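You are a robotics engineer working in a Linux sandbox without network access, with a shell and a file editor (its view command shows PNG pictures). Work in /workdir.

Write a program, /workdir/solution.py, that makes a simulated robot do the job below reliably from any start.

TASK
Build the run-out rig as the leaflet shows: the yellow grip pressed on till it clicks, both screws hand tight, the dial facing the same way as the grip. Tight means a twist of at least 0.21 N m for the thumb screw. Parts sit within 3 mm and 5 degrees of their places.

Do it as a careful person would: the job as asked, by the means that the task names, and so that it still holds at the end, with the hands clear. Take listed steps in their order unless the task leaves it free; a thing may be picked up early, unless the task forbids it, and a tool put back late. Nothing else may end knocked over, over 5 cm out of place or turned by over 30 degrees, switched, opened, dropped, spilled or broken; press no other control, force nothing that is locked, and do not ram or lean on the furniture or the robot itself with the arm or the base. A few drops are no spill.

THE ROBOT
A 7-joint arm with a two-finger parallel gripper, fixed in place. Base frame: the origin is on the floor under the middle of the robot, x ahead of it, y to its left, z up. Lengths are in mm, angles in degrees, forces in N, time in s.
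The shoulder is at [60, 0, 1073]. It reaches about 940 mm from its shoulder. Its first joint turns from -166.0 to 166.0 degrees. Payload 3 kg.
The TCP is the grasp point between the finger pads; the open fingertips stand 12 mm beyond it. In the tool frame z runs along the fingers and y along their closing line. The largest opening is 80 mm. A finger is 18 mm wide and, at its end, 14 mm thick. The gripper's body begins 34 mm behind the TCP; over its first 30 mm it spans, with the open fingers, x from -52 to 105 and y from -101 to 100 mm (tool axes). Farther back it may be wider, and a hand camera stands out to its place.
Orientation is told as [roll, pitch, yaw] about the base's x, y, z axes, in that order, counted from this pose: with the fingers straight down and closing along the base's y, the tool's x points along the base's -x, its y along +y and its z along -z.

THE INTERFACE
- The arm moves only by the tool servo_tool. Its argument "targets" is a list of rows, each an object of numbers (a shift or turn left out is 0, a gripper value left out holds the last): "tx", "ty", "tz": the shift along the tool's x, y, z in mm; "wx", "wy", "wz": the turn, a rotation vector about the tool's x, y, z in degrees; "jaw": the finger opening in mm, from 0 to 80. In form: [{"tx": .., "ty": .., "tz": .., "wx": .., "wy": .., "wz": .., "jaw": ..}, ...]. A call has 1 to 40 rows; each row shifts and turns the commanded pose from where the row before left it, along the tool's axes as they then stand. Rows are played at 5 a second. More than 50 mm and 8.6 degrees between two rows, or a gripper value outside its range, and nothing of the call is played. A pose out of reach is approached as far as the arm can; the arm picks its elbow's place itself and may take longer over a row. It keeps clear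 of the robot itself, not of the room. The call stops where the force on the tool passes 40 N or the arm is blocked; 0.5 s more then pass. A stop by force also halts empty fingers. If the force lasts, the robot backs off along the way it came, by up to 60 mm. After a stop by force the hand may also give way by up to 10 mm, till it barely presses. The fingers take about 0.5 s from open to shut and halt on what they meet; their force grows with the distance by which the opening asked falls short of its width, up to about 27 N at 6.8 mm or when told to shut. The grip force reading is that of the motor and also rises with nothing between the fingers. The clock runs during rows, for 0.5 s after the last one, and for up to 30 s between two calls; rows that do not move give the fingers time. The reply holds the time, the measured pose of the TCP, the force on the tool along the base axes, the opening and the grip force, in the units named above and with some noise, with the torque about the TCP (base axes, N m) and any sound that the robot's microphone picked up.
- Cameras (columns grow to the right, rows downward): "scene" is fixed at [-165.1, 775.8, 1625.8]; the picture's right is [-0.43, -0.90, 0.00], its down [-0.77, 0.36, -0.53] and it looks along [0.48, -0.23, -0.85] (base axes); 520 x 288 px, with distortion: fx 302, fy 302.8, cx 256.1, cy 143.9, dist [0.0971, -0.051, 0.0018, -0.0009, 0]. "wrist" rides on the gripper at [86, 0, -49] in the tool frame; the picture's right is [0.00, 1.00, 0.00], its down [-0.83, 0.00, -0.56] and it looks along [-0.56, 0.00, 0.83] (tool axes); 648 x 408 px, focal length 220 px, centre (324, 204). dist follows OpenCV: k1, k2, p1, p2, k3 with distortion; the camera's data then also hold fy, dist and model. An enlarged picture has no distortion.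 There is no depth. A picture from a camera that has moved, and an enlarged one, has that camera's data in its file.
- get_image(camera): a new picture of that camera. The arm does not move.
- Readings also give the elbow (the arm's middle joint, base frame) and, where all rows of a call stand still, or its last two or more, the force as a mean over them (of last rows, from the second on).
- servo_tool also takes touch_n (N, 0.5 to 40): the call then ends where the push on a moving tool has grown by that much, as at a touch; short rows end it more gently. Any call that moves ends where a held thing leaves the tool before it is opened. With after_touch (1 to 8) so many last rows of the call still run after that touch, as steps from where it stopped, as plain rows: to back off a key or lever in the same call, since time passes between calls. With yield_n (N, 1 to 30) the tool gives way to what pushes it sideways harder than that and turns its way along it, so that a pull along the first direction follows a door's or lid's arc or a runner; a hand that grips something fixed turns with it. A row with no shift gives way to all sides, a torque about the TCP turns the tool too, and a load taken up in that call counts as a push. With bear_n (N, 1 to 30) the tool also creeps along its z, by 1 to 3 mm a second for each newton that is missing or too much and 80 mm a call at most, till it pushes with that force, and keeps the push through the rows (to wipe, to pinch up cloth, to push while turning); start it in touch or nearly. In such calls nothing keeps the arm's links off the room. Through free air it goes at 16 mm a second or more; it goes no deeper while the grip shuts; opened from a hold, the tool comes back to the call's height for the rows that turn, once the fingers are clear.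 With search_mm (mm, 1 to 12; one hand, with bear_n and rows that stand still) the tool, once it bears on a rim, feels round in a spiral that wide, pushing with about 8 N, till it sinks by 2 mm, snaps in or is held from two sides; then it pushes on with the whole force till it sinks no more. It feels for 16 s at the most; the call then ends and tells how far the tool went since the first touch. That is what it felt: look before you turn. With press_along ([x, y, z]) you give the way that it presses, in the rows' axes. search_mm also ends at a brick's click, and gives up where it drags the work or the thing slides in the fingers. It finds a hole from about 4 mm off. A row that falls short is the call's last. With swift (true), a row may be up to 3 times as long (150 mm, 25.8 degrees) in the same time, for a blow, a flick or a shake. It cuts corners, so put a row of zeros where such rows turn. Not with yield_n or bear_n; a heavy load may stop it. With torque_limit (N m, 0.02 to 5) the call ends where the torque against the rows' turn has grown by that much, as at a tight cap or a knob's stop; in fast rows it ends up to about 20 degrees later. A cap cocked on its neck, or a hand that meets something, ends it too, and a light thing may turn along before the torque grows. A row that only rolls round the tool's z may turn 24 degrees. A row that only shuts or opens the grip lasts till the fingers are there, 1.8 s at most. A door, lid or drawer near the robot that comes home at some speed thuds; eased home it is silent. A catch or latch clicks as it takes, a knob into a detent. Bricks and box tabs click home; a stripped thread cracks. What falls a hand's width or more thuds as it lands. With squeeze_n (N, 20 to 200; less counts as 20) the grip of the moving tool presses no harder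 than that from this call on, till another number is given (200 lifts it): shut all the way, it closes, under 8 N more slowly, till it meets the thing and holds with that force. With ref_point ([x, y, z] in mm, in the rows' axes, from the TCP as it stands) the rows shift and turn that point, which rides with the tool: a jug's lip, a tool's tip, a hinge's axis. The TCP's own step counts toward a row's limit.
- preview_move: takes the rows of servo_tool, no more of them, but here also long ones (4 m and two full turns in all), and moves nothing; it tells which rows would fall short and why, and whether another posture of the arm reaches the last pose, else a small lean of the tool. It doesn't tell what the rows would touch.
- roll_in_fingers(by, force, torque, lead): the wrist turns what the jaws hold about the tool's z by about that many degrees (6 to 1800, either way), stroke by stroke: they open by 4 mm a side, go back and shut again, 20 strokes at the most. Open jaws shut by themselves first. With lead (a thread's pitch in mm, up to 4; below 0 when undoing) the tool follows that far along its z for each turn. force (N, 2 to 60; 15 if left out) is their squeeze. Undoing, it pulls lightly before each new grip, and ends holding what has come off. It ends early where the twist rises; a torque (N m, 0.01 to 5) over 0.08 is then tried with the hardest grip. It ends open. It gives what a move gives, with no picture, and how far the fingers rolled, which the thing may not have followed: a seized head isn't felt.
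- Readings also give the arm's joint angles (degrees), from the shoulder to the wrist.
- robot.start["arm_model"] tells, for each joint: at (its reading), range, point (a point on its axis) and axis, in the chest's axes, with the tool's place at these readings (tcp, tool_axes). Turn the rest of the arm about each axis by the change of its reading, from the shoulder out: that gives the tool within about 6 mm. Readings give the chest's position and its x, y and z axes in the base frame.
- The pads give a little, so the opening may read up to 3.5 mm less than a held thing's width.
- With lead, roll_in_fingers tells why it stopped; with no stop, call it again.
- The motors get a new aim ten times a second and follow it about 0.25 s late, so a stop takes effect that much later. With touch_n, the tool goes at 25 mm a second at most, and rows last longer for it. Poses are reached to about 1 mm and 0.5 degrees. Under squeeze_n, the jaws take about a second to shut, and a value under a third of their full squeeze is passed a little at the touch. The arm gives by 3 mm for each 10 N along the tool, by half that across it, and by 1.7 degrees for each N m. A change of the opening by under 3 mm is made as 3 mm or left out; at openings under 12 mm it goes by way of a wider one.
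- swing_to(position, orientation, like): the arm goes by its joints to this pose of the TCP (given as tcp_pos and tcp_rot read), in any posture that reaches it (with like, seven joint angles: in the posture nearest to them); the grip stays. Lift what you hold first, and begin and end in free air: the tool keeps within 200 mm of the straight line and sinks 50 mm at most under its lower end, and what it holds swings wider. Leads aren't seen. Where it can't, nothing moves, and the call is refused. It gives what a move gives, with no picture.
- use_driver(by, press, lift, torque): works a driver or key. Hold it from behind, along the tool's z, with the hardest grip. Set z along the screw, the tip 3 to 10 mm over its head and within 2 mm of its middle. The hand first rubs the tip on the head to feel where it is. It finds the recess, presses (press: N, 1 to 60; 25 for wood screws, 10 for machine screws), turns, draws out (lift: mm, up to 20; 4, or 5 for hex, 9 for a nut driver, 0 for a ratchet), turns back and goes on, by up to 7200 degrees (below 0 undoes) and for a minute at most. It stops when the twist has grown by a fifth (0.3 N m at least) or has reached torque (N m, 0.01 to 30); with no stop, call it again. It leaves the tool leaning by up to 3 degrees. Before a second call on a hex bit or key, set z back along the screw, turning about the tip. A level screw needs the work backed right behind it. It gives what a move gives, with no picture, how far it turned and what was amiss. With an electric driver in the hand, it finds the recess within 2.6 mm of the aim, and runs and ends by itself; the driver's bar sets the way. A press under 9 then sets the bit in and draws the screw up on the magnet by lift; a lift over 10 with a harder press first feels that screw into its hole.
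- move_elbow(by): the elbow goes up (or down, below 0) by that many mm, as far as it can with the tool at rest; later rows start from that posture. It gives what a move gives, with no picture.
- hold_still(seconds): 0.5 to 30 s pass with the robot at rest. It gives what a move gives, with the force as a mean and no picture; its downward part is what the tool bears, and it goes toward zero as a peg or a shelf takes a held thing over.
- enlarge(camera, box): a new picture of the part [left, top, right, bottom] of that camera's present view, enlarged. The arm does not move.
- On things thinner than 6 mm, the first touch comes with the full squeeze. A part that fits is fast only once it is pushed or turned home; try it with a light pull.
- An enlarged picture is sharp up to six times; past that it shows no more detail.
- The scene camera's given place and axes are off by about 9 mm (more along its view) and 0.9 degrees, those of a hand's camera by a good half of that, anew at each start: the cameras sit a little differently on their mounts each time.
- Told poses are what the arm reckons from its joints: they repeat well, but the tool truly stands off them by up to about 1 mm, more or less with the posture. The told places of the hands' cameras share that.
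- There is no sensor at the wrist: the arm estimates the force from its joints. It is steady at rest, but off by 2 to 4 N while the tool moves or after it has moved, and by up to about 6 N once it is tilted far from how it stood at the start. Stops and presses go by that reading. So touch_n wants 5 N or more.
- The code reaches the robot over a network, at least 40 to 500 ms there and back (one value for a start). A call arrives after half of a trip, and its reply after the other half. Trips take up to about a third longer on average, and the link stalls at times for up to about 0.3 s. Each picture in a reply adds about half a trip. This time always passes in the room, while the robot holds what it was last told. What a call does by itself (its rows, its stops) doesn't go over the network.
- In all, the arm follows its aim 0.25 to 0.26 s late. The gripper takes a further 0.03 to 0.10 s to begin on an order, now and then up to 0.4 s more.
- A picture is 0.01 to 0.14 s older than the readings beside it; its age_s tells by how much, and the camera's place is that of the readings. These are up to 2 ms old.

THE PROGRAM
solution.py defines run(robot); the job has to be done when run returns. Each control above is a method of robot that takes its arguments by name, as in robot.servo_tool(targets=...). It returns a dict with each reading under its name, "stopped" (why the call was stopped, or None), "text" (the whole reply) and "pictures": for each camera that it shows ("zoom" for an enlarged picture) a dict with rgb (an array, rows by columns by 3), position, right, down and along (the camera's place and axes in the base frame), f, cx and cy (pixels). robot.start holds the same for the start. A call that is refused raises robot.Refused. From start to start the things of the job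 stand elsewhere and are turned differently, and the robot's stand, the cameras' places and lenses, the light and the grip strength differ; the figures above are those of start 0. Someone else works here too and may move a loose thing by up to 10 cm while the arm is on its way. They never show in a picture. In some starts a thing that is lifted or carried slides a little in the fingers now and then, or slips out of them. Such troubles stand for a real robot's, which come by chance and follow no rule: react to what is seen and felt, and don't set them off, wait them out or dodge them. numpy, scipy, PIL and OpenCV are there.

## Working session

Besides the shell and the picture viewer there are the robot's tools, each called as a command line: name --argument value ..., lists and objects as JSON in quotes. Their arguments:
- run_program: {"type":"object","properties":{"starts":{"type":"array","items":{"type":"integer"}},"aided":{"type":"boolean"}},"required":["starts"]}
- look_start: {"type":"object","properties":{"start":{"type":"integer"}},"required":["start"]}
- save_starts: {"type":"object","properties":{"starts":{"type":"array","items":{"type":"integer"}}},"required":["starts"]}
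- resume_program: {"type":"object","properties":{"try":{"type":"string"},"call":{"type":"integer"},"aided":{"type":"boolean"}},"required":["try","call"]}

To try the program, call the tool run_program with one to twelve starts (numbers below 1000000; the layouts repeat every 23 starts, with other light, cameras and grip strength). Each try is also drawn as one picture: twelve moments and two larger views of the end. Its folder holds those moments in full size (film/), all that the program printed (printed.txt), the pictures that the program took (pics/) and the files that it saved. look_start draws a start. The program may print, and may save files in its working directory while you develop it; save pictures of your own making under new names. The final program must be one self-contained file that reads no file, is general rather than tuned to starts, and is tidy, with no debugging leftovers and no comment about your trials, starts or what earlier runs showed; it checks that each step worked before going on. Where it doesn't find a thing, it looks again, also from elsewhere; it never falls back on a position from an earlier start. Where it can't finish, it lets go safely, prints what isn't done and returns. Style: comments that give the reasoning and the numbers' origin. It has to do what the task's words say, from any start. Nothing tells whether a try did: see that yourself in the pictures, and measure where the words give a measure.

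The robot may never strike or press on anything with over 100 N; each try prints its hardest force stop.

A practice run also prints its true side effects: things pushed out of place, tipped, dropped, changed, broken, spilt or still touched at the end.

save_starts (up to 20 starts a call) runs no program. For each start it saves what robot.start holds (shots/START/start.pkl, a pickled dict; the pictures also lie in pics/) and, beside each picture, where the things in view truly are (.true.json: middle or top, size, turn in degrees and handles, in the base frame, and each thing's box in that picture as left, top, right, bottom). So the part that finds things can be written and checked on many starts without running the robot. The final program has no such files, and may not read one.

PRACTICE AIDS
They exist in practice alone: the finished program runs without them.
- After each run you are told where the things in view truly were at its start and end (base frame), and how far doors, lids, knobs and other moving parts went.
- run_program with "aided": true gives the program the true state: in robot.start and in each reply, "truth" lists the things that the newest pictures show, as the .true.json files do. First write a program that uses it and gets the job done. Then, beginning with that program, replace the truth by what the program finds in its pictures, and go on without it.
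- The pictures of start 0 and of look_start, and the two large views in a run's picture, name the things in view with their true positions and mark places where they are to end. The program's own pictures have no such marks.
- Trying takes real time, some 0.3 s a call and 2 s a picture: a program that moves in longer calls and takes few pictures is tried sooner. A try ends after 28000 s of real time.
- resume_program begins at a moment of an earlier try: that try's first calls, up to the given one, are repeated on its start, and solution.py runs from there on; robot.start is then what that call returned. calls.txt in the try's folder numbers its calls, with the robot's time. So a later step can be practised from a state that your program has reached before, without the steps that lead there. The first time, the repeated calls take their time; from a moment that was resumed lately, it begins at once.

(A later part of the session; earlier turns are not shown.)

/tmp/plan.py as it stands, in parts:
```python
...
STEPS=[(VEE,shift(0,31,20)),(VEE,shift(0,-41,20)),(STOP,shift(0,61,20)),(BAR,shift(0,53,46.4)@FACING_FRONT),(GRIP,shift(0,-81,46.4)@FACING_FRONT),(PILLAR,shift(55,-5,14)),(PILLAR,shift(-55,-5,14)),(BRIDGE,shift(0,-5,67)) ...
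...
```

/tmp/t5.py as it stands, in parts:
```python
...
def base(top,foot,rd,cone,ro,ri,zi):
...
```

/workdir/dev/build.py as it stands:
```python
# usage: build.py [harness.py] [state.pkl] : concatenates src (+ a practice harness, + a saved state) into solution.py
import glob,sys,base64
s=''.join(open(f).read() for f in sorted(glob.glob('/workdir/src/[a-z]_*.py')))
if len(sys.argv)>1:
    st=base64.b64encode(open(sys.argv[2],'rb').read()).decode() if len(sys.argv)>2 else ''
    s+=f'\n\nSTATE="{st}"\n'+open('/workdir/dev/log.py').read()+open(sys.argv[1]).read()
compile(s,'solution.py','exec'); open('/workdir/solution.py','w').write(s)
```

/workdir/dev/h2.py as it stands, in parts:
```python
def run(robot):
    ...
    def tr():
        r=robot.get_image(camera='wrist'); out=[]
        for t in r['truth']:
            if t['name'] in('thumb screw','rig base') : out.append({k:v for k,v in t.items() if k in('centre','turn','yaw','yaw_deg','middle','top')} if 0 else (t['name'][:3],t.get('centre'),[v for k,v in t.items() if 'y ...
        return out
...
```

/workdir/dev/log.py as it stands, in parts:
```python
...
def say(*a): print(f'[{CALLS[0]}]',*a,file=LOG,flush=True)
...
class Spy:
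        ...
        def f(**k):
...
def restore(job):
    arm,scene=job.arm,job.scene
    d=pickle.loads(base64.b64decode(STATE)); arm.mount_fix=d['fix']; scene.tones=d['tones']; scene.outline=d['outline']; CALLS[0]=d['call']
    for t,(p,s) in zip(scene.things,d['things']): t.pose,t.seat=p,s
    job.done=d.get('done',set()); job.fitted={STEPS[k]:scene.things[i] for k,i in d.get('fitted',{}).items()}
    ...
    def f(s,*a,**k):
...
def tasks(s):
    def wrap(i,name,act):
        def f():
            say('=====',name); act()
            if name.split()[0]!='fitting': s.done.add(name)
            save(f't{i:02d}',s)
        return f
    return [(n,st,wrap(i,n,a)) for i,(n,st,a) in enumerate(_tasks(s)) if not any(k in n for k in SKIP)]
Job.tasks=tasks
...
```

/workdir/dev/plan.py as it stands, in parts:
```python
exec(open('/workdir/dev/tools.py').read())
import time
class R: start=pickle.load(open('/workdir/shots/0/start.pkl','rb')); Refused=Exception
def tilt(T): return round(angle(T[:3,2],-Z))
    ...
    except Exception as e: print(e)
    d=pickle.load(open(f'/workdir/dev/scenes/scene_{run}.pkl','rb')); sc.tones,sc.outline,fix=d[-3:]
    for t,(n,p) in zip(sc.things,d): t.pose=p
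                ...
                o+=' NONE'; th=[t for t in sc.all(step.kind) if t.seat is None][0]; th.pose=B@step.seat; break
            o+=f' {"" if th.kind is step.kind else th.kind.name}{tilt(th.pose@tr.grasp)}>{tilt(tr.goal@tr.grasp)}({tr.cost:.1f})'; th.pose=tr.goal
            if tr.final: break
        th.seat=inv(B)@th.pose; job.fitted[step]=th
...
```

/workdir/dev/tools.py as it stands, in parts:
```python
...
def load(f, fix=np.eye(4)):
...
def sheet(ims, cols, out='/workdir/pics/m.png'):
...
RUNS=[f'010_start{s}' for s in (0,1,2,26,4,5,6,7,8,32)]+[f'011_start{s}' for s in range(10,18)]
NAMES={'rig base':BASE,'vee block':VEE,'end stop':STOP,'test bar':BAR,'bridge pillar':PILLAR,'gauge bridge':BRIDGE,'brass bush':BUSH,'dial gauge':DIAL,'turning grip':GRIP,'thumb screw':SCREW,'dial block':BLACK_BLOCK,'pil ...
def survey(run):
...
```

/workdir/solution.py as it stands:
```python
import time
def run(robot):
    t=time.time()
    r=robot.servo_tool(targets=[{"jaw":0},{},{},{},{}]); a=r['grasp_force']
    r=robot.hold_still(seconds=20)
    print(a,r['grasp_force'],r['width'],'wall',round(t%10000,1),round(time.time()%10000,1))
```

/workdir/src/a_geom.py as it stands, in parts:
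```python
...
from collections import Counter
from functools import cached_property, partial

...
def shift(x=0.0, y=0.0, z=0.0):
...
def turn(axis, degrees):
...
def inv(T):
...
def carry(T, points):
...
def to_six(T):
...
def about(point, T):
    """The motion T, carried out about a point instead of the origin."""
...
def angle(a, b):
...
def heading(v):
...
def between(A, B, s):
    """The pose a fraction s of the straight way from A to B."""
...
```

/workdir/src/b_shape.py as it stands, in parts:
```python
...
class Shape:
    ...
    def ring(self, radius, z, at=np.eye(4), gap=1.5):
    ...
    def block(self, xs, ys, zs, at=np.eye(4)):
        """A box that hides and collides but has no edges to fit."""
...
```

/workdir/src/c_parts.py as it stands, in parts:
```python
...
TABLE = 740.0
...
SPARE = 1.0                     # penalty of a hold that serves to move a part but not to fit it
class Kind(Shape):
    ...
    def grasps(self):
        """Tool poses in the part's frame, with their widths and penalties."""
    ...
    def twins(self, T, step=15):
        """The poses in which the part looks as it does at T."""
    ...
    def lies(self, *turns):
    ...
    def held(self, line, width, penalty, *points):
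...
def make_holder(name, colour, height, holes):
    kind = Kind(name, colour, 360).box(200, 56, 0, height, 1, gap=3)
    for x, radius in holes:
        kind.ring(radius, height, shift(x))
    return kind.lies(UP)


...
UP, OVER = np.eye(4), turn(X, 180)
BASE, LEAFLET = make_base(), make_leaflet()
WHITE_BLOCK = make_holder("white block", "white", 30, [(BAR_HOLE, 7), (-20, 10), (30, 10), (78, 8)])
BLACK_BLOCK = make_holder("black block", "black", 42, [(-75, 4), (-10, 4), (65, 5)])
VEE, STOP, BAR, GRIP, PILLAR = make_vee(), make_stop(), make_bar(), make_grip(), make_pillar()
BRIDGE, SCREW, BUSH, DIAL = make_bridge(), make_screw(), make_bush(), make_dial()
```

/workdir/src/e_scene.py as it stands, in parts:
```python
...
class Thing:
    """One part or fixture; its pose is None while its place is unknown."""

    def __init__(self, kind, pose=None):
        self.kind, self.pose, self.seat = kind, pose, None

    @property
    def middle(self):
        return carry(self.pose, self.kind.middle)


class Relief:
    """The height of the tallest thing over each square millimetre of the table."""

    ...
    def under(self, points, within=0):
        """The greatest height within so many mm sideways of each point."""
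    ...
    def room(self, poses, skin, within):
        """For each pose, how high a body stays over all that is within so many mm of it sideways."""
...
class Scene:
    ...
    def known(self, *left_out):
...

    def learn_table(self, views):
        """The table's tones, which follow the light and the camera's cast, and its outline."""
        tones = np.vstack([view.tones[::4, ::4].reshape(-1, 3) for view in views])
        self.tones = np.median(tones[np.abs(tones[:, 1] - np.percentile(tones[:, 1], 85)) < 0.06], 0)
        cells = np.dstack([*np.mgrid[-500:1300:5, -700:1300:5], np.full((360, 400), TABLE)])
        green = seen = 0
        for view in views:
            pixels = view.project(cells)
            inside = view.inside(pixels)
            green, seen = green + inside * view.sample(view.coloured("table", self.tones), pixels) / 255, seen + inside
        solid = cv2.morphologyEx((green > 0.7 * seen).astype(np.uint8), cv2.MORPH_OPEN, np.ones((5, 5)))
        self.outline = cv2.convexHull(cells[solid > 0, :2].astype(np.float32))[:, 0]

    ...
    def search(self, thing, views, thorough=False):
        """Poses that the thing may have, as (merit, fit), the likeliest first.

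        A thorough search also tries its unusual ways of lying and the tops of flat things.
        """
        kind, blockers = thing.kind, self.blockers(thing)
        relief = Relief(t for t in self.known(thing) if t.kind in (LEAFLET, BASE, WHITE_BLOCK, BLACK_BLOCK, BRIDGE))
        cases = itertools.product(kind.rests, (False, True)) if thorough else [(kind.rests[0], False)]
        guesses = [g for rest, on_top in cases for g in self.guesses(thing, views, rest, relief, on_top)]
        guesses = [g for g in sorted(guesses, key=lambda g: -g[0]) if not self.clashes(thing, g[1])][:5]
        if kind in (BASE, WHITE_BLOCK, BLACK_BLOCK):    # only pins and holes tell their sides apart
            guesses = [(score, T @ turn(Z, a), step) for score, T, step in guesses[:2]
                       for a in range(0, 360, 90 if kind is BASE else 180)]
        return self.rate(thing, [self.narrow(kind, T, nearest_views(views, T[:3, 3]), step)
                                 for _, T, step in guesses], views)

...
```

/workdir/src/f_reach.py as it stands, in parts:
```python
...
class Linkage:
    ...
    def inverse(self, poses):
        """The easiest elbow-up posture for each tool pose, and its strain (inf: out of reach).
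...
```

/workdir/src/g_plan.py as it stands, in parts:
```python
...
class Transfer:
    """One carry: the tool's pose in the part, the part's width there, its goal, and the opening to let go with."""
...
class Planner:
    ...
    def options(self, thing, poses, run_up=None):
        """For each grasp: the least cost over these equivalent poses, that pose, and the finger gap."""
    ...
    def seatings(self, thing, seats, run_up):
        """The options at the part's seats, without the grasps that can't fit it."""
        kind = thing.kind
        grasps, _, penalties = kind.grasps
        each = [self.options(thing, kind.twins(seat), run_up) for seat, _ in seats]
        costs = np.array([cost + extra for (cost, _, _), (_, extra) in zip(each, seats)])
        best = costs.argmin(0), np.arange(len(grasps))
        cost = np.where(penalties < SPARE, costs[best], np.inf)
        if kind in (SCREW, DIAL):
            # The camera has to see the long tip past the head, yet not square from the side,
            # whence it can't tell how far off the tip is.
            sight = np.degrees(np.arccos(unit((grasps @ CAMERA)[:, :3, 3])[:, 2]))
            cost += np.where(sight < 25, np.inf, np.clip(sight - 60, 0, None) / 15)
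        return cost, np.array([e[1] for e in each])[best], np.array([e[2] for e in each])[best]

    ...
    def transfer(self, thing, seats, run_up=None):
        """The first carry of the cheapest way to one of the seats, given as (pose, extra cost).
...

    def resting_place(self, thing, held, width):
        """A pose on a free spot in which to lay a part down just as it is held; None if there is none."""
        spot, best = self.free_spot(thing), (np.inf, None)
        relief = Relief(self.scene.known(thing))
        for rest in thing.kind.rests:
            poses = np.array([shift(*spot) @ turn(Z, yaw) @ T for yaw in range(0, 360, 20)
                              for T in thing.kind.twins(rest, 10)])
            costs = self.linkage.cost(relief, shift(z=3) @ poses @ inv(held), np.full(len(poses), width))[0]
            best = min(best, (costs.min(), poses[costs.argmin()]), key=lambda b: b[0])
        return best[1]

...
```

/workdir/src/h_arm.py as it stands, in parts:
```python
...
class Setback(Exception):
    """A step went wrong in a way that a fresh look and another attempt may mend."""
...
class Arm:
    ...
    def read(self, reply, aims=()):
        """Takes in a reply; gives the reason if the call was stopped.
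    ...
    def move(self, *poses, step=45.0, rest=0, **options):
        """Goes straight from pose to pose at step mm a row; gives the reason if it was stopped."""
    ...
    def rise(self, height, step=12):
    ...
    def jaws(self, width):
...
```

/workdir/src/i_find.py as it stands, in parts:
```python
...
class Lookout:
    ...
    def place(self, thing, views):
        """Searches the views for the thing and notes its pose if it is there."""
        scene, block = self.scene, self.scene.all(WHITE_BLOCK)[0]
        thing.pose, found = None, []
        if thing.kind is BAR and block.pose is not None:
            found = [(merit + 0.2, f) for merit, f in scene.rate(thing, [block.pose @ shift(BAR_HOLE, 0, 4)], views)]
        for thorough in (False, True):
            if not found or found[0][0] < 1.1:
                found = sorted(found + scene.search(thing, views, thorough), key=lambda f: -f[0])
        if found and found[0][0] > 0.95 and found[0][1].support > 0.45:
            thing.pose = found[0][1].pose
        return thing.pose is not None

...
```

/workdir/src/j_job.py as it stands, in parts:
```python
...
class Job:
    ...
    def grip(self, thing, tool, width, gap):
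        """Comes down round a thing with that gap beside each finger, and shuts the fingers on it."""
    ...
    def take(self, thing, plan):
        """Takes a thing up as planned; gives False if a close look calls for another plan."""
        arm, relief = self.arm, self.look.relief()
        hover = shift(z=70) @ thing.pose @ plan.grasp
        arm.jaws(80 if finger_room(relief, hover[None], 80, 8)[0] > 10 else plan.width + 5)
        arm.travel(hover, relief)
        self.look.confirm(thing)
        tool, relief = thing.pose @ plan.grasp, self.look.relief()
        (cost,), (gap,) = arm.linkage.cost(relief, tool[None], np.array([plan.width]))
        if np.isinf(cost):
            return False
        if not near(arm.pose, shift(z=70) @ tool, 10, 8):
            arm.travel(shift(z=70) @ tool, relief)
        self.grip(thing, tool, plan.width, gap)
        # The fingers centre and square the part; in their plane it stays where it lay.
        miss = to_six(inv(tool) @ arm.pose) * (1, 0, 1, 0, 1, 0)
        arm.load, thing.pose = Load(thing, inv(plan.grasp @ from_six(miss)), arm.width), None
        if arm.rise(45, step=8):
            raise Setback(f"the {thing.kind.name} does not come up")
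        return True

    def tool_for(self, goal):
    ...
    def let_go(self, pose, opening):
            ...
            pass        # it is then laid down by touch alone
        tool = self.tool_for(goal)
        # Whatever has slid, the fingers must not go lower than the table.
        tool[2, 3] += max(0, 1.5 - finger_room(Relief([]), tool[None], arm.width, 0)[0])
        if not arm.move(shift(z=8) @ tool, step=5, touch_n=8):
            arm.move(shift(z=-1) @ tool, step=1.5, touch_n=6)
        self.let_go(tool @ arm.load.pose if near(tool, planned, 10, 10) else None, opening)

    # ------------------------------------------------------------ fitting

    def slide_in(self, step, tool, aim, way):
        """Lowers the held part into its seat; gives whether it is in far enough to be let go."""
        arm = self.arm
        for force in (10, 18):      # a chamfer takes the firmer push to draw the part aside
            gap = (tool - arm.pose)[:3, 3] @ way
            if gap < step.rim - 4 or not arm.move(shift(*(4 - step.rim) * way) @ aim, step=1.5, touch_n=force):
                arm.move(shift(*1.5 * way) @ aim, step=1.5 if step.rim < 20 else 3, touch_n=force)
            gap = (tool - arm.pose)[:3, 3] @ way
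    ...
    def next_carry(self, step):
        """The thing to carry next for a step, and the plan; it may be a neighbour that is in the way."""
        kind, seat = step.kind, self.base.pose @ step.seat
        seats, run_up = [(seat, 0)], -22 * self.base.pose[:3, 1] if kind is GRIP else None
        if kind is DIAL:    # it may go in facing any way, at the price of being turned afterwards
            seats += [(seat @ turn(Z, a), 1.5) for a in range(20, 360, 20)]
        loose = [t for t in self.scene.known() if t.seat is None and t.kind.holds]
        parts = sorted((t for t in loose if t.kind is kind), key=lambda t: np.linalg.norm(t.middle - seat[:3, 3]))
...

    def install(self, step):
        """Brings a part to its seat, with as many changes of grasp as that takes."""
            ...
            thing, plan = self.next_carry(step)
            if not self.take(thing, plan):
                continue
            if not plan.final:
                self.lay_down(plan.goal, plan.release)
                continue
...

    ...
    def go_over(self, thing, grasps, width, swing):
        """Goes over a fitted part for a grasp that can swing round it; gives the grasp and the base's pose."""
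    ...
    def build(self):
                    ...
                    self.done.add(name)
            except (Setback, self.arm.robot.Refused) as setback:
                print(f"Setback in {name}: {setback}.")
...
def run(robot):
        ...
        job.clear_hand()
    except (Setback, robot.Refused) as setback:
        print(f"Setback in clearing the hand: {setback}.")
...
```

```bash
cd /workdir; cat > /tmp/d1.py <<'E'
exec(open('/workdir/dev/tools.py').read())
class R: start=pickle.load(open('/workdir/shots/0/start.pkl','rb')); Refused=Exception
def mk(k):
    run=RUNS[k]; job=Job(R); sc=job.scene
    d=pickle.load(open(f'/workdir/dev/scenes/scene_{run}.pkl','rb')); sc.tones,sc.outline,fix=d[-3:]
    for t,(n,p) in zip(sc.things,d): t.pose=p
    return job,sc
def draw(sc,name):
    r=Relief(sc.known()); h=np.clip((r.height-TABLE)*2.2+(r.height>TABLE+1)*50,0,255).astype(np.uint8)
    im=cv2.applyColorMap(h,cv2.COLORMAP_JET); cv2.circle(im,(560,700),10,(255,255,255),-1)
    cv2.polylines(im,[(sc.outline-Relief.LOW).astype(np.int32)],True,(255,255,255),1)
    for t in sc.known(): cv2.putText(im,t.kind.name[:6],tuple((t.middle[:2]-Relief.LOW).astype(int).tolist()),0,.5,(255,255,255),1)
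    lo=(sc.outline.min(0)-Relief.LOW).astype(int).clip(0); hi=(sc.outline.max(0)-Relief.LOW).astype(int)
    return im[lo[1]:hi[1],lo[0]:hi[0]]
if __name__=='__main__':
    ims=[]
    for k in (12,14,15):
        job,sc=mk(k); B=sc.base.pose
        if k!=12:
            for step in STEPS[:5 if k==14 else 4]:
                th=[t for t in sc.all(step.kind) if t.seat is None][0]; th.pose=B@step.seat; th.seat=step.seat
        print(k,'base',B[:3,3],heading(B[:3,0]),'r',np.linalg.norm(B[:2,3]-(60,0)))
        for t in sc.known(): print('   ',t.kind.name,carry(inv(B),t.middle).round(),round(np.linalg.norm(t.middle[:2]-(60,0))))
        ims.append(cv2.resize(draw(sc,k),None,fx=.6,fy=.6))
    sheet(ims,3)
E
OMP_NUM_THREADS=1 python3 /tmp/d1.py
```

```text
12 base [350.41 463.12 740.19] -156.29555395167773 r 546.6392304801952
    leaflet [-331. -181.  134.] 923
    base [-0.  0. 14.] 547
    white block [ -26. -290.   15.] 766
    black block [-212.  234.   22.] 668
    bridge [-293.  162.    6.] 759
    dial [ 12. 245.  10.] 444
    end stop [ 125. -191.   19.] 596
    grip [ 208. -191.    9.] 554
    bush [  37. -262.   11.] 704
    pillar [ 165. -141.   29.] 532
    pillar [ -94. -120.   29.] 694
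    test bar [  -6. -363.   77.] 812
    vee block [ 234. -276.   15.] 623
    vee block [  41. -442.   17.] 854
    thumb screw [-201.   30.   11.] 709
    thumb screw [-174.  -30.   10.] 711
14 base [573.06 414.01 741.08] 43.688885746970094 r 659.2750771480188
    leaflet [262. -27. 131.] 923
    base [ 0. -0. 14.] 659
    white block [ 32. 233.  16.] 711
    black block [  13. -194.   19.] 715
    bridge [-161.  -89.    6.] 517
    dial [  91. -192.    8.] 788
    end stop [ 0. 61. 39.] 657
    grip [  0. -90.  46.] 673
    bush [-154.  422.   12.] 623
    pillar [-72. 393.  31.] 676
    pillar [-171.  -41.   29.] 495
    test bar [  0. -23.  46.] 661
    vee block [ 0. 31. 37.] 657
    vee block [  0. -41.  36.] 664
    thumb screw [  29. -350.    7.] 797
    thumb screw [ -94. -237.    8.] 634
15 base [309.75 346.88 740.06] 131.5062043443796 r 427.4337016489899
    leaflet [  67. -351.  136.] 784
    base [-0.  0. 15.] 427
    white block [239. -84.  14.] 602
    black block [-283. -140.   22.] 588
    bridge [-124.  -87.    7.] 505
    dial [-239. -266.   11.] 698
    end stop [ 0. 61. 39.] 368
    grip [-198.   47.   10.] 384
    bush [ 165. -195.   11.] 665
    pillar [  35. -103.   31.] 535
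    pillar [137. 135.  27.] 364
    test bar [  0. -22.  46.] 449
    vee block [-0. 31. 37.] 397
    vee block [ -0. -41.  36.] 468
    thumb screw [ -81. -187.   10.] 604
    thumb screw [-296. -243.   10.] 691
```

View /workdir/pics/m.png

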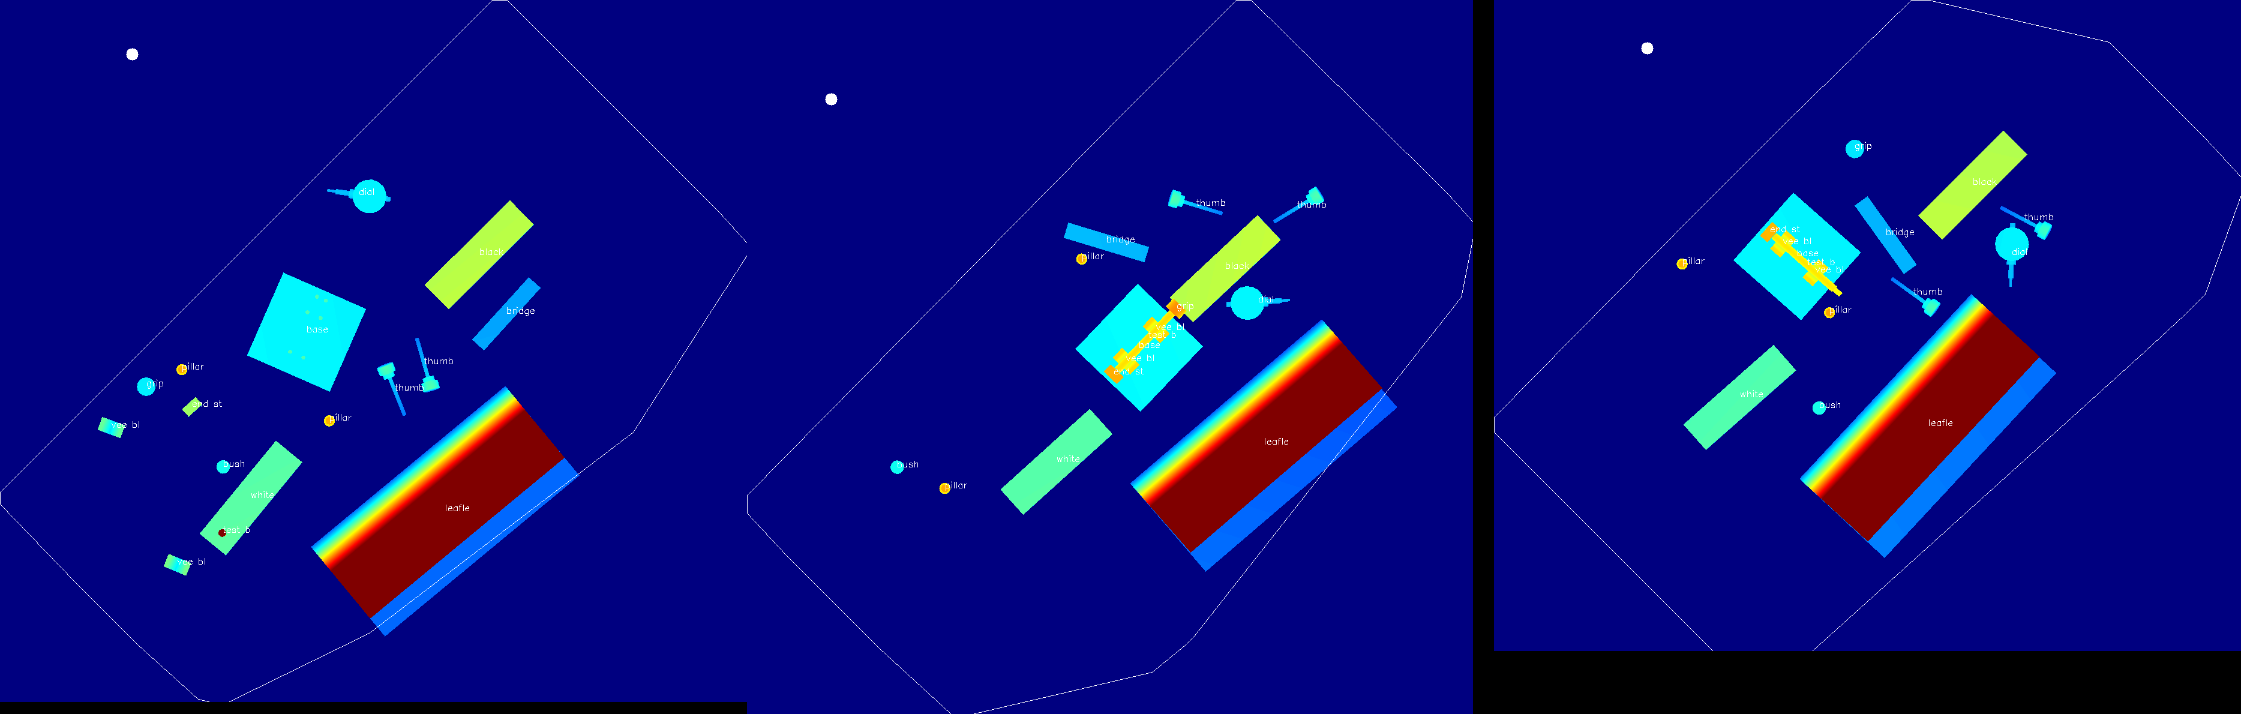

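```bash
cd /workdir; cat > /tmp/d2.py <<'E'
exec(open('/tmp/d1.py').read().split("if __name__")[0])
def tilt(T): return round(angle(T[:3,2],-Z))
job,sc=mk(12); P=job.planner
v=sc.all(VEE)[1]; bar=sc.all(BAR)[0]; wb=sc.all(WHITE_BLOCK)[0]
def rep(tag):
    c,poses,g=P.options(v,VEE.twins(v.pose)); ok=np.flatnonzero(np.isfinite(c))
    print(tag,[(tilt(poses[k]@VEE.grasps[0][k]),VEE.grasps[1][k],round(c[k],1)) for k in ok[np.argsort(c[ok])][:8]])
rep('all'); bp=bar.pose; bar.pose=None; rep('nobar'); wp=wb.pose; wb.pose=None; rep('noblock'); wb.pose=wp; bar.pose=bp
print('vee yaw vs radial',heading(v.pose[:3,0])-heading(v.middle-(60,0,0)))
print(P.transfer(bar,[]))
# free-direction reach
L=P.linkage
for r in (780,800,820,840,860,880,900,920):
    out=[]
    for t in range(0,75,3):
        T=shift(60+r,0,TABLE+19)@turn(Y,-t)@TOOL_DOWN
        if np.isfinite(min(L.inverse(np.array([T@turn(Z,a) for a in (0,180)]))[1])): out.append(t)
    out2=[t for t in range(0,75,3) if np.isfinite(min(L.inverse(np.array([shift(60+r,0,TABLE+19)@turn(Y,-t)@TOOL_DOWN@turn(Z,a) for a in (90,270)]))[1]))]
    print(r,out[:1],out2[:1])
for s in range(18):
    t=json.load(open(glob.glob(f'shots/{s}/pics/*scene.true.json')[0]))
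    t=t if isinstance(t,list) else t.get('things',t)
    if s in (12,14): print([(a['name'],a['centre'],a.get('yaw')) for a in t if a['name'] in('rig base','dial block','pillar block','vee block')])
E
OMP_NUM_THREADS=1 python3 /tmp/d2.py
```

```text
all []
nobar [(27, np.int64(40), np.float64(1.7)), (27, np.int64(40), np.float64(1.7)), (27, np.int64(40), np.float64(1.7)), (27, np.int64(40), np.float64(1.7)), (27, np.int64(40), np.float64(1.8)), (27, np.int64(40), np.float64(1.8)), (27, np.int64(40), np.float64(1.9)), (27, np.int64(40), np.float64(1.9))]
noblock [(27, np.int64(40), np.float64(0.7)), (27, np.int64(40), np.float64(0.7)), (27, np.int64(40), np.float64(0.7)), (27, np.int64(40), np.float64(0.7)), (27, np.int64(40), np.float64(0.8)), (27, np.int64(40), np.float64(0.8)), (27, np.int64(40), np.float64(0.9)), (27, np.int64(40), np.float64(0.9))]
vee yaw vs radial -62.37732637551537
None
780 [0] [0]
800 [3] [3]
820 [9] [9]
840 [15] [15]
860 [24] [24]
880 [36] [36]
900 [] []
920 [] []
[('rig base', [350.0, 463.0, 754.0], -156.0), ('vee block', [135.0, 851.0, 756.0], -158.0), ('vee block', [25.0, 621.0, 756.0], -160.0), ('pillar block', [257.0, 739.0, 755.0], -51.0)]
[('rig base', [573.0, 415.0, 754.0], 44.0), ('vee block', [186.0, 446.0, 756.0], -148.0), ('vee block', [445.0, 486.0, 756.0], 113.0), ('dial block', [717.0, 283.0, 761.0], -43.0), ('pillar block', [435.0, 605.0, 755.0], -42.0)]
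```

```bash
cd /workdir; python3 - <<'E'
def sub(p,a,b,n=1):
    s=open(p).read(); assert s.count(a)>=1,(p,a); open(p,'w').write(s.replace(a,b) if n==0 else s.replace(a,b,n))
sub('src/c_parts.py',"""        kind.ring(radius, height, shift(x))
    return kind.lies(UP)""","""        kind.ring(radius, height, shift(x))
    return kind.held(Y, 56, 0, *((x, 0, height - 10) for x in (0, -35, 35))).lies(UP)""")
sub('src/c_parts.py',"""VEE, STOP, BAR, GRIP, PILLAR =""","""HOLDERS = WHITE_BLOCK, BLACK_BLOCK
VEE, STOP, BAR, GRIP, PILLAR =""")
sub('src/e_scene.py',"(LEAFLET, BASE, WHITE_BLOCK, BLACK_BLOCK, BRIDGE))\n        cases","(LEAFLET, BASE, BRIDGE, *HOLDERS))\n        cases")
sub('src/e_scene.py',"if kind in (BASE, WHITE_BLOCK, BLACK_BLOCK):    #","if kind in (BASE, *HOLDERS):    #")
sub('src/e_scene.py',"""        return carry(self.pose, self.kind.middle)
""","""        return carry(self.pose, self.kind.middle)

    def distance(self, point):
        return np.linalg.norm(carry(self.pose, self.kind.bulk) - point, axis=1).min()
""")
sub('src/e_scene.py',"""    def learn_table(self, views):""","""    def loose(self, *left_out):
        \"\"\"The known things that can be gripped and aren't yet part of the rig.\"\"\"
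        return [t for t in self.known(*left_out) if t.seat is None and t.kind.holds]

    def riders(self, thing):
        \"\"\"The loose things that stand on or in this one.\"\"\"
        relief = Relief([thing])
        return [t for t in self.loose(thing) if relief.under(t.middle, 3) > TABLE + 1 and t.middle[2] > thing.middle[2] + 8]

    @contextmanager
    def supposing(self, poses):
        \"\"\"Lets things stand at other poses for a while, or (with None) be gone.\"\"\"
        real = {thing: thing.pose for thing in poses}
        try:
            for thing in poses:
                thing.pose = poses[thing]
            yield
        finally:
            for thing in poses:
                thing.pose = real[thing]

    def learn_table(self, views):""")
sub('src/a_geom.py',"from functools import","from contextlib import contextmanager\nfrom functools import")
sub('src/g_plan.py',"""        cost = np.where(penalties < SPARE, costs[best], np.inf)
""","""        cost = np.where(penalties < SPARE, costs[best], np.inf)
        way_in = np.array([seats[0][0]] + ([] if run_up is None else [shift(*run_up) @ seats[0][0]]))
        if Relief(self.scene.loose(thing)).room(way_in, kind.skin(4), 3).min() < 3:
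            cost += np.inf
""")
sub('src/g_plan.py',"""    def resting_place(self""","""    def hindrance(self, part, seats, run_up):
        \"\"\"The carry that gets out of the way what keeps a part from being fitted, as (thing, transfer).\"\"\"
        scene, spots = self.scene, (part.middle, seats[0][0][:3, 3])

        def is_free():
            return self.transfer(part, seats, run_up) is not None

        neighbours = sorted(scene.loose(part), key=lambda t: min(map(t.distance, spots)))[:6]
        for k, other in enumerate(neighbours):
            gone = dict.fromkeys(t for t in neighbours[:k] if t.kind not in HOLDERS and t.kind is not BAR)
            with scene.supposing({**gone, other: None}):
                if not is_free():
                    continue
            spot = min(spots, key=other.distance)
            for thing in [other] + [t for t in scene.loose() if t.kind in HOLDERS and other in scene.riders(t)]:
                plan = self.nudge(thing, other, spot, gone, is_free) if thing.kind in HOLDERS else self.transfer(thing, [])
                if plan:
                    return thing, plan
        return None

    def nudge(self, block, offender, spot, gone, is_free):
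        \"\"\"A drag of a holder block that takes the offender (itself or a rider) far enough from a spot.

        A block has to end within 50 mm and 30 degrees of where it stood.
        \"\"\"
        scene, (grasps, widths, penalties) = self.scene, block.kind.grasps
        train = [block, *scene.riders(block)]
        relief, skin = Relief(scene.known(*train)), block.kind.skin(6) + Z
        goals = [about(carry(block.home, block.kind.middle), shift(*carry(turn(Z, way), 40 * X)) @ turn(Z, yaw)) @ block.home
                 for way in range(0, 360, 30) for yaw in (0, -10, 10, -22, 22)]
        goals = [G for G in goals if relief.room(np.array([between(block.pose, G, s) for s in (0.5, 1)]), skin, 3).min() > 0]
        points = carry(inv(block.pose) @ offender.pose, offender.kind.bulk)
        goals.sort(key=lambda G: -np.linalg.norm(carry(G, points) - spot, axis=1).min())
        start = self.options(block, block.pose[None])
        for goal in goals[:10]:
            with scene.supposing({t: goal @ inv(block.pose) @ t.pose for t in train}):
                end = self.options(block, goal[None])
                costs = start[0] + end[0] + penalties
                with scene.supposing(gone):
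                    if np.isfinite(costs.min()) and is_free():
                        k = costs.argmin()
                        return Transfer(grasps[k], widths[k], goal, widths[k] + 2 * end[2][k], False, costs[k])
        return None

    def resting_place(self""")
sub('src/e_scene.py',"""    \"\"\"One part or fixture; its pose is None while its place is unknown.\"\"\"

    def __init__(self, kind, pose=None):
        self.kind, self.pose, self.seat = kind, pose, None
""","""    \"\"\"One part or fixture. pose is None while its place is unknown; home is where it was
    found, and seat its pose on the base once it is fitted.\"\"\"

    def __init__(self, kind, pose=None):
        self.kind, self.pose, self.home, self.seat = kind, pose, pose, None
""")
sub('src/i_find.py',"            thing.pose = found[0][1].pose\n","            thing.pose = thing.home = found[0][1].pose\n")
s=open('src/j_job.py').read()
a=s.index("        seats, run_up = [(seat, 0)]"); b=s.index("    def install(self, step):")
s=s[:a]+'''        seats, run_up = [(seat, 0)], -28 * self.base.pose[:3, 1] if kind is GRIP else None
        if kind is DIAL:    # it may go in facing any way, at the price of being turned afterwards
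            seats += [(seat @ turn(Z, a), 1.5) for a in range(20, 360, 20)]
        parts = sorted((t for t in self.scene.loose() if t.kind is kind), key=lambda t: t.distance(seat[:3, 3]))
        if not parts:
            raise Setback(f"the {step.name} is not found")
        for part in parts:
            riders = self.scene.riders(part)
            plan = self.planner.transfer(riders[0], []) if riders else self.planner.transfer(part, seats, run_up)
            if plan:
                return (riders or [part])[0], plan
        for part in parts:
            carry_away = self.planner.hindrance(part, seats, run_up)
            if carry_away:
                return carry_away
        raise Setback(f"no grasp reaches the {step.name}")

'''+s[b:]
s=s.replace('''            if not self.take(thing, plan):
                continue
            if not plan.final:
''','''            riders = self.scene.riders(thing)
            if not self.take(thing, plan):
                continue
            if thing.kind in HOLDERS:
                self.drag(plan, riders)
                continue
            if self.arm.rise(45, step=8):
                raise Setback(f"the {thing.kind.name} does not come up")
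            if not plan.final:
''')
s=s.replace('''        if arm.rise(45, step=8):
            raise Setback(f"the {thing.kind.name} does not come up")
        return True
''','''        return True
''').replace('"""Takes a thing up as planned;','"""Takes hold of a thing as planned;')
s=s.replace('''    # ------------------------------------------------------------ fitting
''','''    def drag(self, plan, riders):
        """Slides the held block aside over the table, with whatever stands in it."""
        arm, load = self.arm, self.arm.load
        before = arm.pose @ load.pose
        arm.move(plan.goal @ inv(before) @ arm.aim, step=4)
        for rider in riders:
            rider.pose = arm.pose @ load.pose @ inv(before) @ rider.pose
        self.let_go(arm.pose @ load.pose, plan.release)

    # ------------------------------------------------------------ fitting
''')
open('src/j_job.py','w').write(s)
sub('dev/plan.py',"for t,(n,p) in zip(sc.things,d): t.pose=p","for t,(n,p) in zip(sc.things,d): t.pose=t.home=p")
sub('dev/plan.py',"th.pose=tr.goal\n","mv=tr.goal@inv(th.pose)\n            for r in sc.riders(th): r.pose=mv@r.pose\n            if th.kind in HOLDERS: o+=f'{to_six(inv(th.pose)@tr.goal)}'\n            th.pose=tr.goal\n")
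sub('dev/log.py',"t.pose,t.seat=p,s","t.pose,t.home,t.seat=p,p,s")
E
(OMP_NUM_THREADS=1 python3 dev/plan.py 12 16 0 1 2 > /tmp/p1.txt 2>&1 &) ; OMP_NUM_THREADS=1 python3 dev/plan.py 14 15 11 9 > /tmp/p2.txt 2>&1; sleep 15; cat /tmp/p1.txt /tmp/p2.txt
```

```text
12 19 bloc 1>0(0.0)|bloc white block1>1(0.2)[ 37.5   14.1    0.     0.08  -0.21 -22.  ] 27>27(2.6)|bar 54>36(4.3)|grip 45>45(5.2) 1>0(0.2)|scre 8>8(4.6) 1>1(4.5) 37>45(1.4)|scre 37>45(1.5)|dial 45>45(3.7)|turn 60 [True, True, True]
16 13 bar 64>27(2.6)|grip 45>45(2.1)|pill 1>0(0.0)|pill 27>27(0.7)|scre 9>72(3.5)|scre 37>45(1.7)|dial 36>54(5.6)|turn 0 [True, True, True]
0 17 bloc 27>27(1.2)|bar 72>18(7.0)|grip 36>54(5.9) 18>18(0.5)|SETTLE 10|scre 17>8(12.2) 46>36(1.6)|scre 19>63(4.4)|dial 36>54(5.0)|turn 100 [True, True, True]
1 20 bloc 18>18(0.9)|bloc 18>18(0.3)|bar 72>18(2.0)|grip 45>45(7.8) 0>0(2.5)|scre 8>8(7.0) 9>8(5.4) 37>45(1.5)|scre 37>45(1.6)|dial 0>0(7.5) 45>45(3.8)|turn -0 [True, True, True]
2 23 bloc 0>0(3.3) 27>27(0.7)|bar 72>18(2.2)|grip 36>54(5.5) 1>0(0.1)|brid 9>9(0.6)|scre 8>8(7.1) 46>36(1.6)|scre 0>1(5.9) 46>36(1.5)|dial 45>45(5.0)|turn 0 [True, True, True]
14 21 bar black block1>1(0.2)[  8.98 -38.91   0.36   0.16   0.24  22.  ] 63>27(2.4)|grip 45>46(5.9) 1>0(0.5)|scre 27>54(2.3)|scre 17>17(5.2) 46>36(1.4)|dial 0>0(6.1) 36>54(2.8)|turn -0 [True, True, True]
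15 25 bloc 9>9(1.2)|stop 18>18(0.3)|bar 72>18(2.2)|grip pillar0>0(0.0) 45>45(5.0) 1>0(0.1)|pill 18>18(0.3)|brid 9>9(1.6)|scre 8>8(4.9) 37>45(1.5)|scre 10>72(3.1)|dial 0>0(5.8) 45>45(2.4)|turn -0 [True, True, True]
11 11 bar 72>18(2.4)|grip 45>45(3.1)|pill 1>0(0.0)|scre 8>8(11.9) 37>45(1.4)|scre 37>45(1.4)|dial 36>54(5.0)|turn -0 [True, True, True]
32 20 bar 72>18(2.6)|grip 45>45(5.3) 1>0(0.1)|scre 1>1(4.8) 46>36(1.6)|scre 37>45(3.1)|dial 0>0(5.6) 45>45(2.5)|turn 0 [True, True, True]
```

```bash
cd /workdir; cat > dev/sub.py <<'E'
def sub(p,a,b,n=1):
    p=p if '/' in p else [f for f in __import__('glob').glob('/workdir/src/*.py') if f.split('/')[-1].startswith(p+'_')][0]
    s=open(p).read(); assert s.count(a)>=1,(p,a); open(p,'w').write(s.replace(a,b) if n==0 else s.replace(a,b,n))
def cut(p,a,b,new):
    p=p if '/' in p else [f for f in __import__('glob').glob('/workdir/src/*.py') if f.split('/')[-1].startswith(p+'_')][0]
    s=open(p).read(); i=s.index(a); j=s.index(b,i); open(p,'w').write(s[:i]+new+s[j:])
E
python3 - <<'E'
exec(open('dev/sub.py').read())
sub('i',"thing.pose = thing.home = found","thing.pose = found")
sub('e','''home is where it was
    found, and seat its pose on the base once it is fitted."""''','''seat is its pose on the
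    base once it is fitted, and home where it stood before it was nudged."""''')
sub('e',"self.kind, self.pose, self.home, self.seat = kind, pose, pose, None","self.kind, self.pose, self.seat, self.home = kind, pose, None, None")
sub('g',"        train = [block, *scene.riders(block)]\n","        train, block.home = [block, *scene.riders(block)], block.pose if block.home is None else block.home\n")
sub('./dev/log.py',"t.pose,t.home,t.seat=p,p,s","t.pose,t.seat=p,s")
sub('./dev/plan.py',"t.pose=t.home=p","t.pose=p")
sub('./dev/log.py',"""            say('=====',name); act()
""","""            say('=====',name)
            try: act()
            except Setback: raise
            except Exception: say('CRASH',traceback.format_exc()); raise
""")
sub('j',"except (Setback, self.arm.robot.Refused) as setback:","except Exception as setback:     # whatever went wrong, the hand is then cleared safely")
sub('j',"except (Setback, robot.Refused) as setback:","except Exception as setback:")
E
cat > dev/h3.py <<'E'
def tighten(self, step):
    arm, screw = self.arm, self.fitted[step]; robot=arm.robot
    def tr():
        r=robot.get_image(camera='wrist'); ts=[t for t in r.get('truth',[]) if t['name']=='thumb screw' and np.linalg.norm(t['centre'][:2]-screw.middle[:2])<20]
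        return [(t['centre'][2],t['yaw']) for t in ts],[t['yaw'] for t in r.get('truth',[]) if t['name']=='rig base']
    grasps = [shift(z=85) @ turn(Z, a) @ TOOL_DOWN for a in range(0, 360, 20)]
    grasp, rig = self.go_over(screw, grasps, 28, (-110, 110))
    self.grip(screw, rig @ screw.seat @ grasp, 28, 8); say('TQ start',arm.reply['grasp_force'],tr())
    def roll(by,t):
        st=arm.read(robot.roll_in_fingers(by=by, lead=1, torque=t)); say('TQ roll',t,arm.reply.get('fingers rolled'),st,arm.reply.get('heard'),tr()); return st
    def nip(a):
        arm.jaws(0); arm.move(arm.aim@turn(Z,a),step=9); t=arm.reply['torque'][2]; h=arm.reply.get('heard'); arm.jaws(38); say('TQ nip',a,t,h,tr()); arm.move(arm.aim@turn(Z,-a))
    if step is STEPS[8]:
        for _ in range(2):
            if roll(1200,0.1): break
        for t in (0.15,0.21,0.25,0.3,0.4,0.6): roll(60,t)
        nip(30)
    else:
        for _ in range(2):
            if roll(1200,0.3): break
        nip(20); nip(20); nip(20)
    arm.jaws(44); arm.rise(65)
Job.tighten=tighten
E
python3 dev/build.py dev/h3.py
```

```text
(no output)
```

run_program --starts '[0,1,7,9]' --aided true

```text
start 0: the program ran to its end; ended at 545 s after 266 calls; force stops 0; side effects: none; picture: runs/022_start0/film.png
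truly, at the start (base frame, mm): rig base middle [479.0, 578.0, 754.0], turned 156.0 degrees; vee block middle [236.0, 809.0, 756.0], turned -143.0 degrees; vee block middle [299.0, 545.0, 756.0], turned -167.0 degrees; end stop middle [69.0, 725.0, 759.0], turned -34.0 degrees; test bar middle [286.0, 875.0, 818.0], turned -46.0 degrees; bridge pillar middle [135.0, 517.0, 769.0], turned -151.0 degrees; bridge pillar middle [285.0, 465.0, 769.0], turned 123.0 degrees; gauge bridge middle [552.0, 294.0, 746.0], turned 136.0 degrees; brass bush middle [307.0, 429.0, 751.0], turned -70.0 degrees; dial gauge middle [416.0, 367.0, 750.0], turned 80.0 degrees; turning grip middle [343.0, 688.0, 749.0], turned 160.0 degrees; thumb screw middle [677.0, 507.0, 749.0], turned 120.0 degrees; thumb screw middle [584.0, 387.0, 749.0], turned -63.0 degrees
truly, at the end (base frame, mm): rig base middle [479.0, 578.0, 754.0], turned 156.0 degrees; vee block middle [496.0, 615.0, 776.0], turned 156.0 degrees; vee block middle [466.0, 550.0, 776.0], turned 156.0 degrees; end stop middle [454.0, 522.0, 779.0], turned 156.0 degrees; test bar middle [286.0, 875.0, 818.0], turned -46.0 degrees; bridge pillar middle [135.0, 517.0, 769.0], turned -151.0 degrees; bridge pillar middle [285.0, 465.0, 769.0], turned 123.0 degrees; gauge bridge middle [552.0, 294.0, 746.0], turned 136.0 degrees; brass bush middle [307.0, 429.0, 751.0], turned -70.0 degrees; dial gauge middle [416.0, 367.0, 750.0], turned 80.0 degrees; turning grip middle [343.0, 688.0, 749.0], turned 160.0 degrees; thumb screw middle [677.0, 507.0, 749.0], turned 120.0 degrees; thumb screw middle [584.0, 387.0, 749.0], turned -63.0 degrees
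Setback in fitting the test bar: no grasp reaches the test bar.
Setback in fitting the test bar: no grasp reaches the test bar.
Setback in fitting the test bar: no grasp reaches the test bar.
Setback in fitting the test bar: no grasp reaches the test bar.
Setback in fitting the test bar: no grasp reaches the test bar.
Setback in fitting the test bar: no grasp reaches the test bar.
Not done: fitting the test bar, fitting the grip, laying the bar at its stop, fitting the first pillar, fitting the second pillar, fitting the bridge, fitting the first screw, fitting the second screw, tightening the first screw, tightening the second screw, fitting the bush, fitting the dial, turning the dial to the front.

start 1: the program ran to its end; ended at 507 s after 280 calls; force stops 0; side effects: none; picture: runs/022_start1/film.png
truly, at the start (base frame, mm): rig base middle [486.0, 433.0, 754.0], turned 132.0 degrees; vee block middle [296.0, 386.0, 756.0], turned -30.0 degrees; vee block middle [223.0, 690.0, 756.0], turned 1.0 degrees; end stop middle [191.0, 441.0, 759.0], turned -95.0 degrees; test bar middle [187.0, 603.0, 818.0], turned -39.0 degrees; bridge pillar middle [349.0, 390.0, 769.0], turned -145.0 degrees; bridge pillar middle [541.0, 541.0, 769.0], turned 148.0 degrees; gauge bridge middle [450.0, 199.0, 746.0], turned -7.0 degrees; brass bush middle [304.0, 595.0, 751.0], turned 2.0 degrees; dial gauge middle [571.0, 278.0, 750.0], turned 68.0 degrees; turning grip middle [385.0, 637.0, 749.0], turned 20.0 degrees; thumb screw middle [378.0, 346.0, 749.0], turned -118.0 degrees; thumb screw middle [786.0, 290.0, 749.0], turned 81.0 degrees
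truly, at the end (base frame, mm): rig base middle [487.0, 432.0, 754.0], turned 133.0 degrees; vee block middle [464.0, 411.0, 776.0], turned -47.0 degrees; vee block middle [517.0, 460.0, 776.0], turned 133.0 degrees; end stop middle [442.0, 391.0, 779.0], turned -47.0 degrees; test bar middle [173.0, 816.0, 746.0], turned -69.0 degrees; bridge pillar middle [349.0, 390.0, 769.0], turned -145.0 degrees; bridge pillar middle [541.0, 541.0, 769.0], turned 148.0 degrees; gauge bridge middle [450.0, 199.0, 746.0], turned -7.0 degrees; brass bush middle [304.0, 595.0, 751.0], turned 2.0 degrees; dial gauge middle [571.0, 278.0, 750.0], turned 68.0 degrees; turning grip middle [385.0, 637.0, 749.0], turned 20.0 degrees; thumb screw middle [378.0, 346.0, 749.0], turned -118.0 degrees; thumb screw middle [786.0, 290.0, 749.0], turned 81.0 degrees
Setback in fitting the test bar: the test bar has slipped out of the fingers.
Setback in fitting the test bar: no grasp reaches the test bar.
Setback in fitting the test bar: no grasp reaches the test bar.
Setback in fitting the test bar: no grasp reaches the test bar.
Setback in fitting the test bar: no grasp reaches the test bar.
Setback in fitting the test bar: no grasp reaches the test bar.
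Not done: fitting the test bar, fitting the grip, laying the bar at its stop, fitting the first pillar, fitting the second pillar, fitting the bridge, fitting the first screw, fitting the second screw, tightening the first screw, tightening the second screw, fitting the bush, fitting the dial, turning the dial to the front.

start 7: the program ran to its end; ended at 589 s after 346 calls; force stops 0; side effects: rig rack a tipped; rig rack b was pushed out of place; picture: runs/022_start7/film.png
truly, at the start (base frame, mm): rig base middle [389.0, 421.0, 754.0], turned -70.0 degrees; vee block middle [294.0, 521.0, 756.0], turned -26.0 degrees; vee block middle [69.0, 641.0, 756.0], turned -85.0 degrees; end stop middle [351.0, 607.0, 759.0], turned 38.0 degrees; test bar middle [206.0, 751.0, 818.0], turned -35.0 degrees; bridge pillar middle [384.0, 752.0, 769.0], turned 179.0 degrees; bridge pillar middle [69.0, 778.0, 769.0], turned 173.0 degrees; gauge bridge middle [518.0, 279.0, 746.0], turned -20.0 degrees; brass bush middle [502.0, 536.0, 751.0], turned 22.0 degrees; dial gauge middle [707.0, 471.0, 750.0], turned 48.0 degrees; turning grip middle [205.0, 843.0, 749.0], turned 149.0 degrees; thumb screw middle [623.0, 339.0, 749.0], turned -45.0 degrees; thumb screw middle [428.0, 640.0, 749.0], turned 29.0 degrees; dial block middle [638.0, 405.0, 761.0], turned -45.0 degrees
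truly, at the end (base frame, mm): rig base middle [389.0, 421.0, 754.0], turned -70.0 degrees; vee block middle [418.0, 432.0, 776.0], turned -70.0 degrees; vee block middle [350.0, 406.0, 776.0], turned 111.0 degrees; end stop middle [446.0, 442.0, 779.0], turned -70.0 degrees; test bar middle [734.0, 171.0, 746.0], turned -68.0 degrees; bridge pillar middle [384.0, 752.0, 769.0], turned 179.0 degrees; bridge pillar middle [69.0, 778.0, 769.0], turned 173.0 degrees; gauge bridge middle [518.0, 279.0, 746.0], turned -20.0 degrees; brass bush middle [560.0, 485.0, 751.0], turned 47.0 degrees; dial gauge middle [707.0, 471.0, 750.0], turned 48.0 degrees; turning grip middle [205.0, 843.0, 749.0], turned 149.0 degrees; thumb screw middle [623.0, 339.0, 749.0], turned -45.0 degrees; thumb screw middle [488.0, 692.0, 749.0], turned -78.0 degrees
Setback in fitting the test bar: the test bar has shifted too far in the fingers.
Setback in fitting the test bar: no grasp reaches the test bar.
Setback in fitting the test bar: no grasp reaches the test bar.
Setback in fitting the test bar: no grasp reaches the test bar.
Setback in fitting the test bar: no grasp reaches the test bar.
Setback in fitting the test bar: no grasp reaches the test bar.
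Not done: fitting the test bar, fitting the grip, laying the bar at its stop, fitting the first pillar, fitting the second pillar, fitting the bridge, fitting the first screw, fitting the second screw, tightening the first screw, tightening the second screw, fitting the bush, fitting the dial, turning the dial to the front.

start 9: the program ran to its end; ended at 1276 s after 614 calls; force stops 0; side effects: none; picture: runs/022_start9/film.png
truly, at the start (base frame, mm): rig base middle [444.0, 554.0, 754.0], turned 31.0 degrees; vee block middle [78.0, 685.0, 756.0], turned -25.0 degrees; vee block middle [140.0, 522.0, 756.0], turned 80.0 degrees; end stop middle [191.0, 560.0, 759.0], turned 155.0 degrees; test bar middle [192.0, 735.0, 818.0], turned -28.0 degrees; bridge pillar middle [265.0, 432.0, 769.0], turned -80.0 degrees; bridge pillar middle [322.0, 475.0, 749.0], turned -161.0 degrees; gauge bridge middle [357.0, 377.0, 746.0], turned 120.0 degrees; brass bush middle [411.0, 711.0, 751.0], turned 179.0 degrees; dial gauge middle [505.0, 301.0, 750.0], turned -126.0 degrees; turning grip middle [-48.0, 683.0, 749.0], turned -6.0 degrees; thumb screw middle [453.0, 198.0, 749.0], turned 85.0 degrees; thumb screw middle [695.0, 375.0, 749.0], turned -56.0 degrees; dial block middle [602.0, 369.0, 761.0], turned -45.0 degrees
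truly, at the end (base frame, mm): rig base middle [444.0, 554.0, 754.0], turned 31.0 degrees; vee block middle [465.0, 519.0, 776.0], turned 31.0 degrees; vee block middle [428.0, 580.0, 776.0], turned -149.0 degrees; end stop middle [412.0, 606.0, 779.0], turned 31.0 degrees; test bar middle [455.0, 536.0, 786.0], turned -149.0 degrees; bridge pillar middle [493.0, 578.0, 783.0], turned -86.0 degrees; bridge pillar middle [399.0, 521.0, 783.0], turned -114.0 degrees; gauge bridge middle [446.0, 550.0, 812.0], turned -149.0 degrees; brass bush middle [446.0, 550.0, 818.0], turned 91.0 degrees; dial gauge middle [446.0, 551.0, 846.0], turned 32.0 degrees; turning grip middle [491.0, 477.0, 786.0], turned 31.0 degrees; thumb screw middle [399.0, 521.0, 793.0], turned 129.0 degrees; thumb screw middle [493.0, 579.0, 793.0], turned 67.0 degrees; dial block middle [602.0, 369.0, 761.0], turned -45.0 degrees; leaflet middle [523.0, 832.0, 873.0], turned -39.0 degrees; pillar block middle [260.0, 703.0, 755.0], turned -26.0 degrees
Setback in fitting the front vee block: the vee block has slipped out of the fingers.
Setback in fitting the front vee block: the vee block has slipped out of the fingers.
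Setback in fitting the bridge: no grasp reaches the bridge.
Setback in fitting the bridge: the bridge has slipped out of the fingers.
The rig is built.
```

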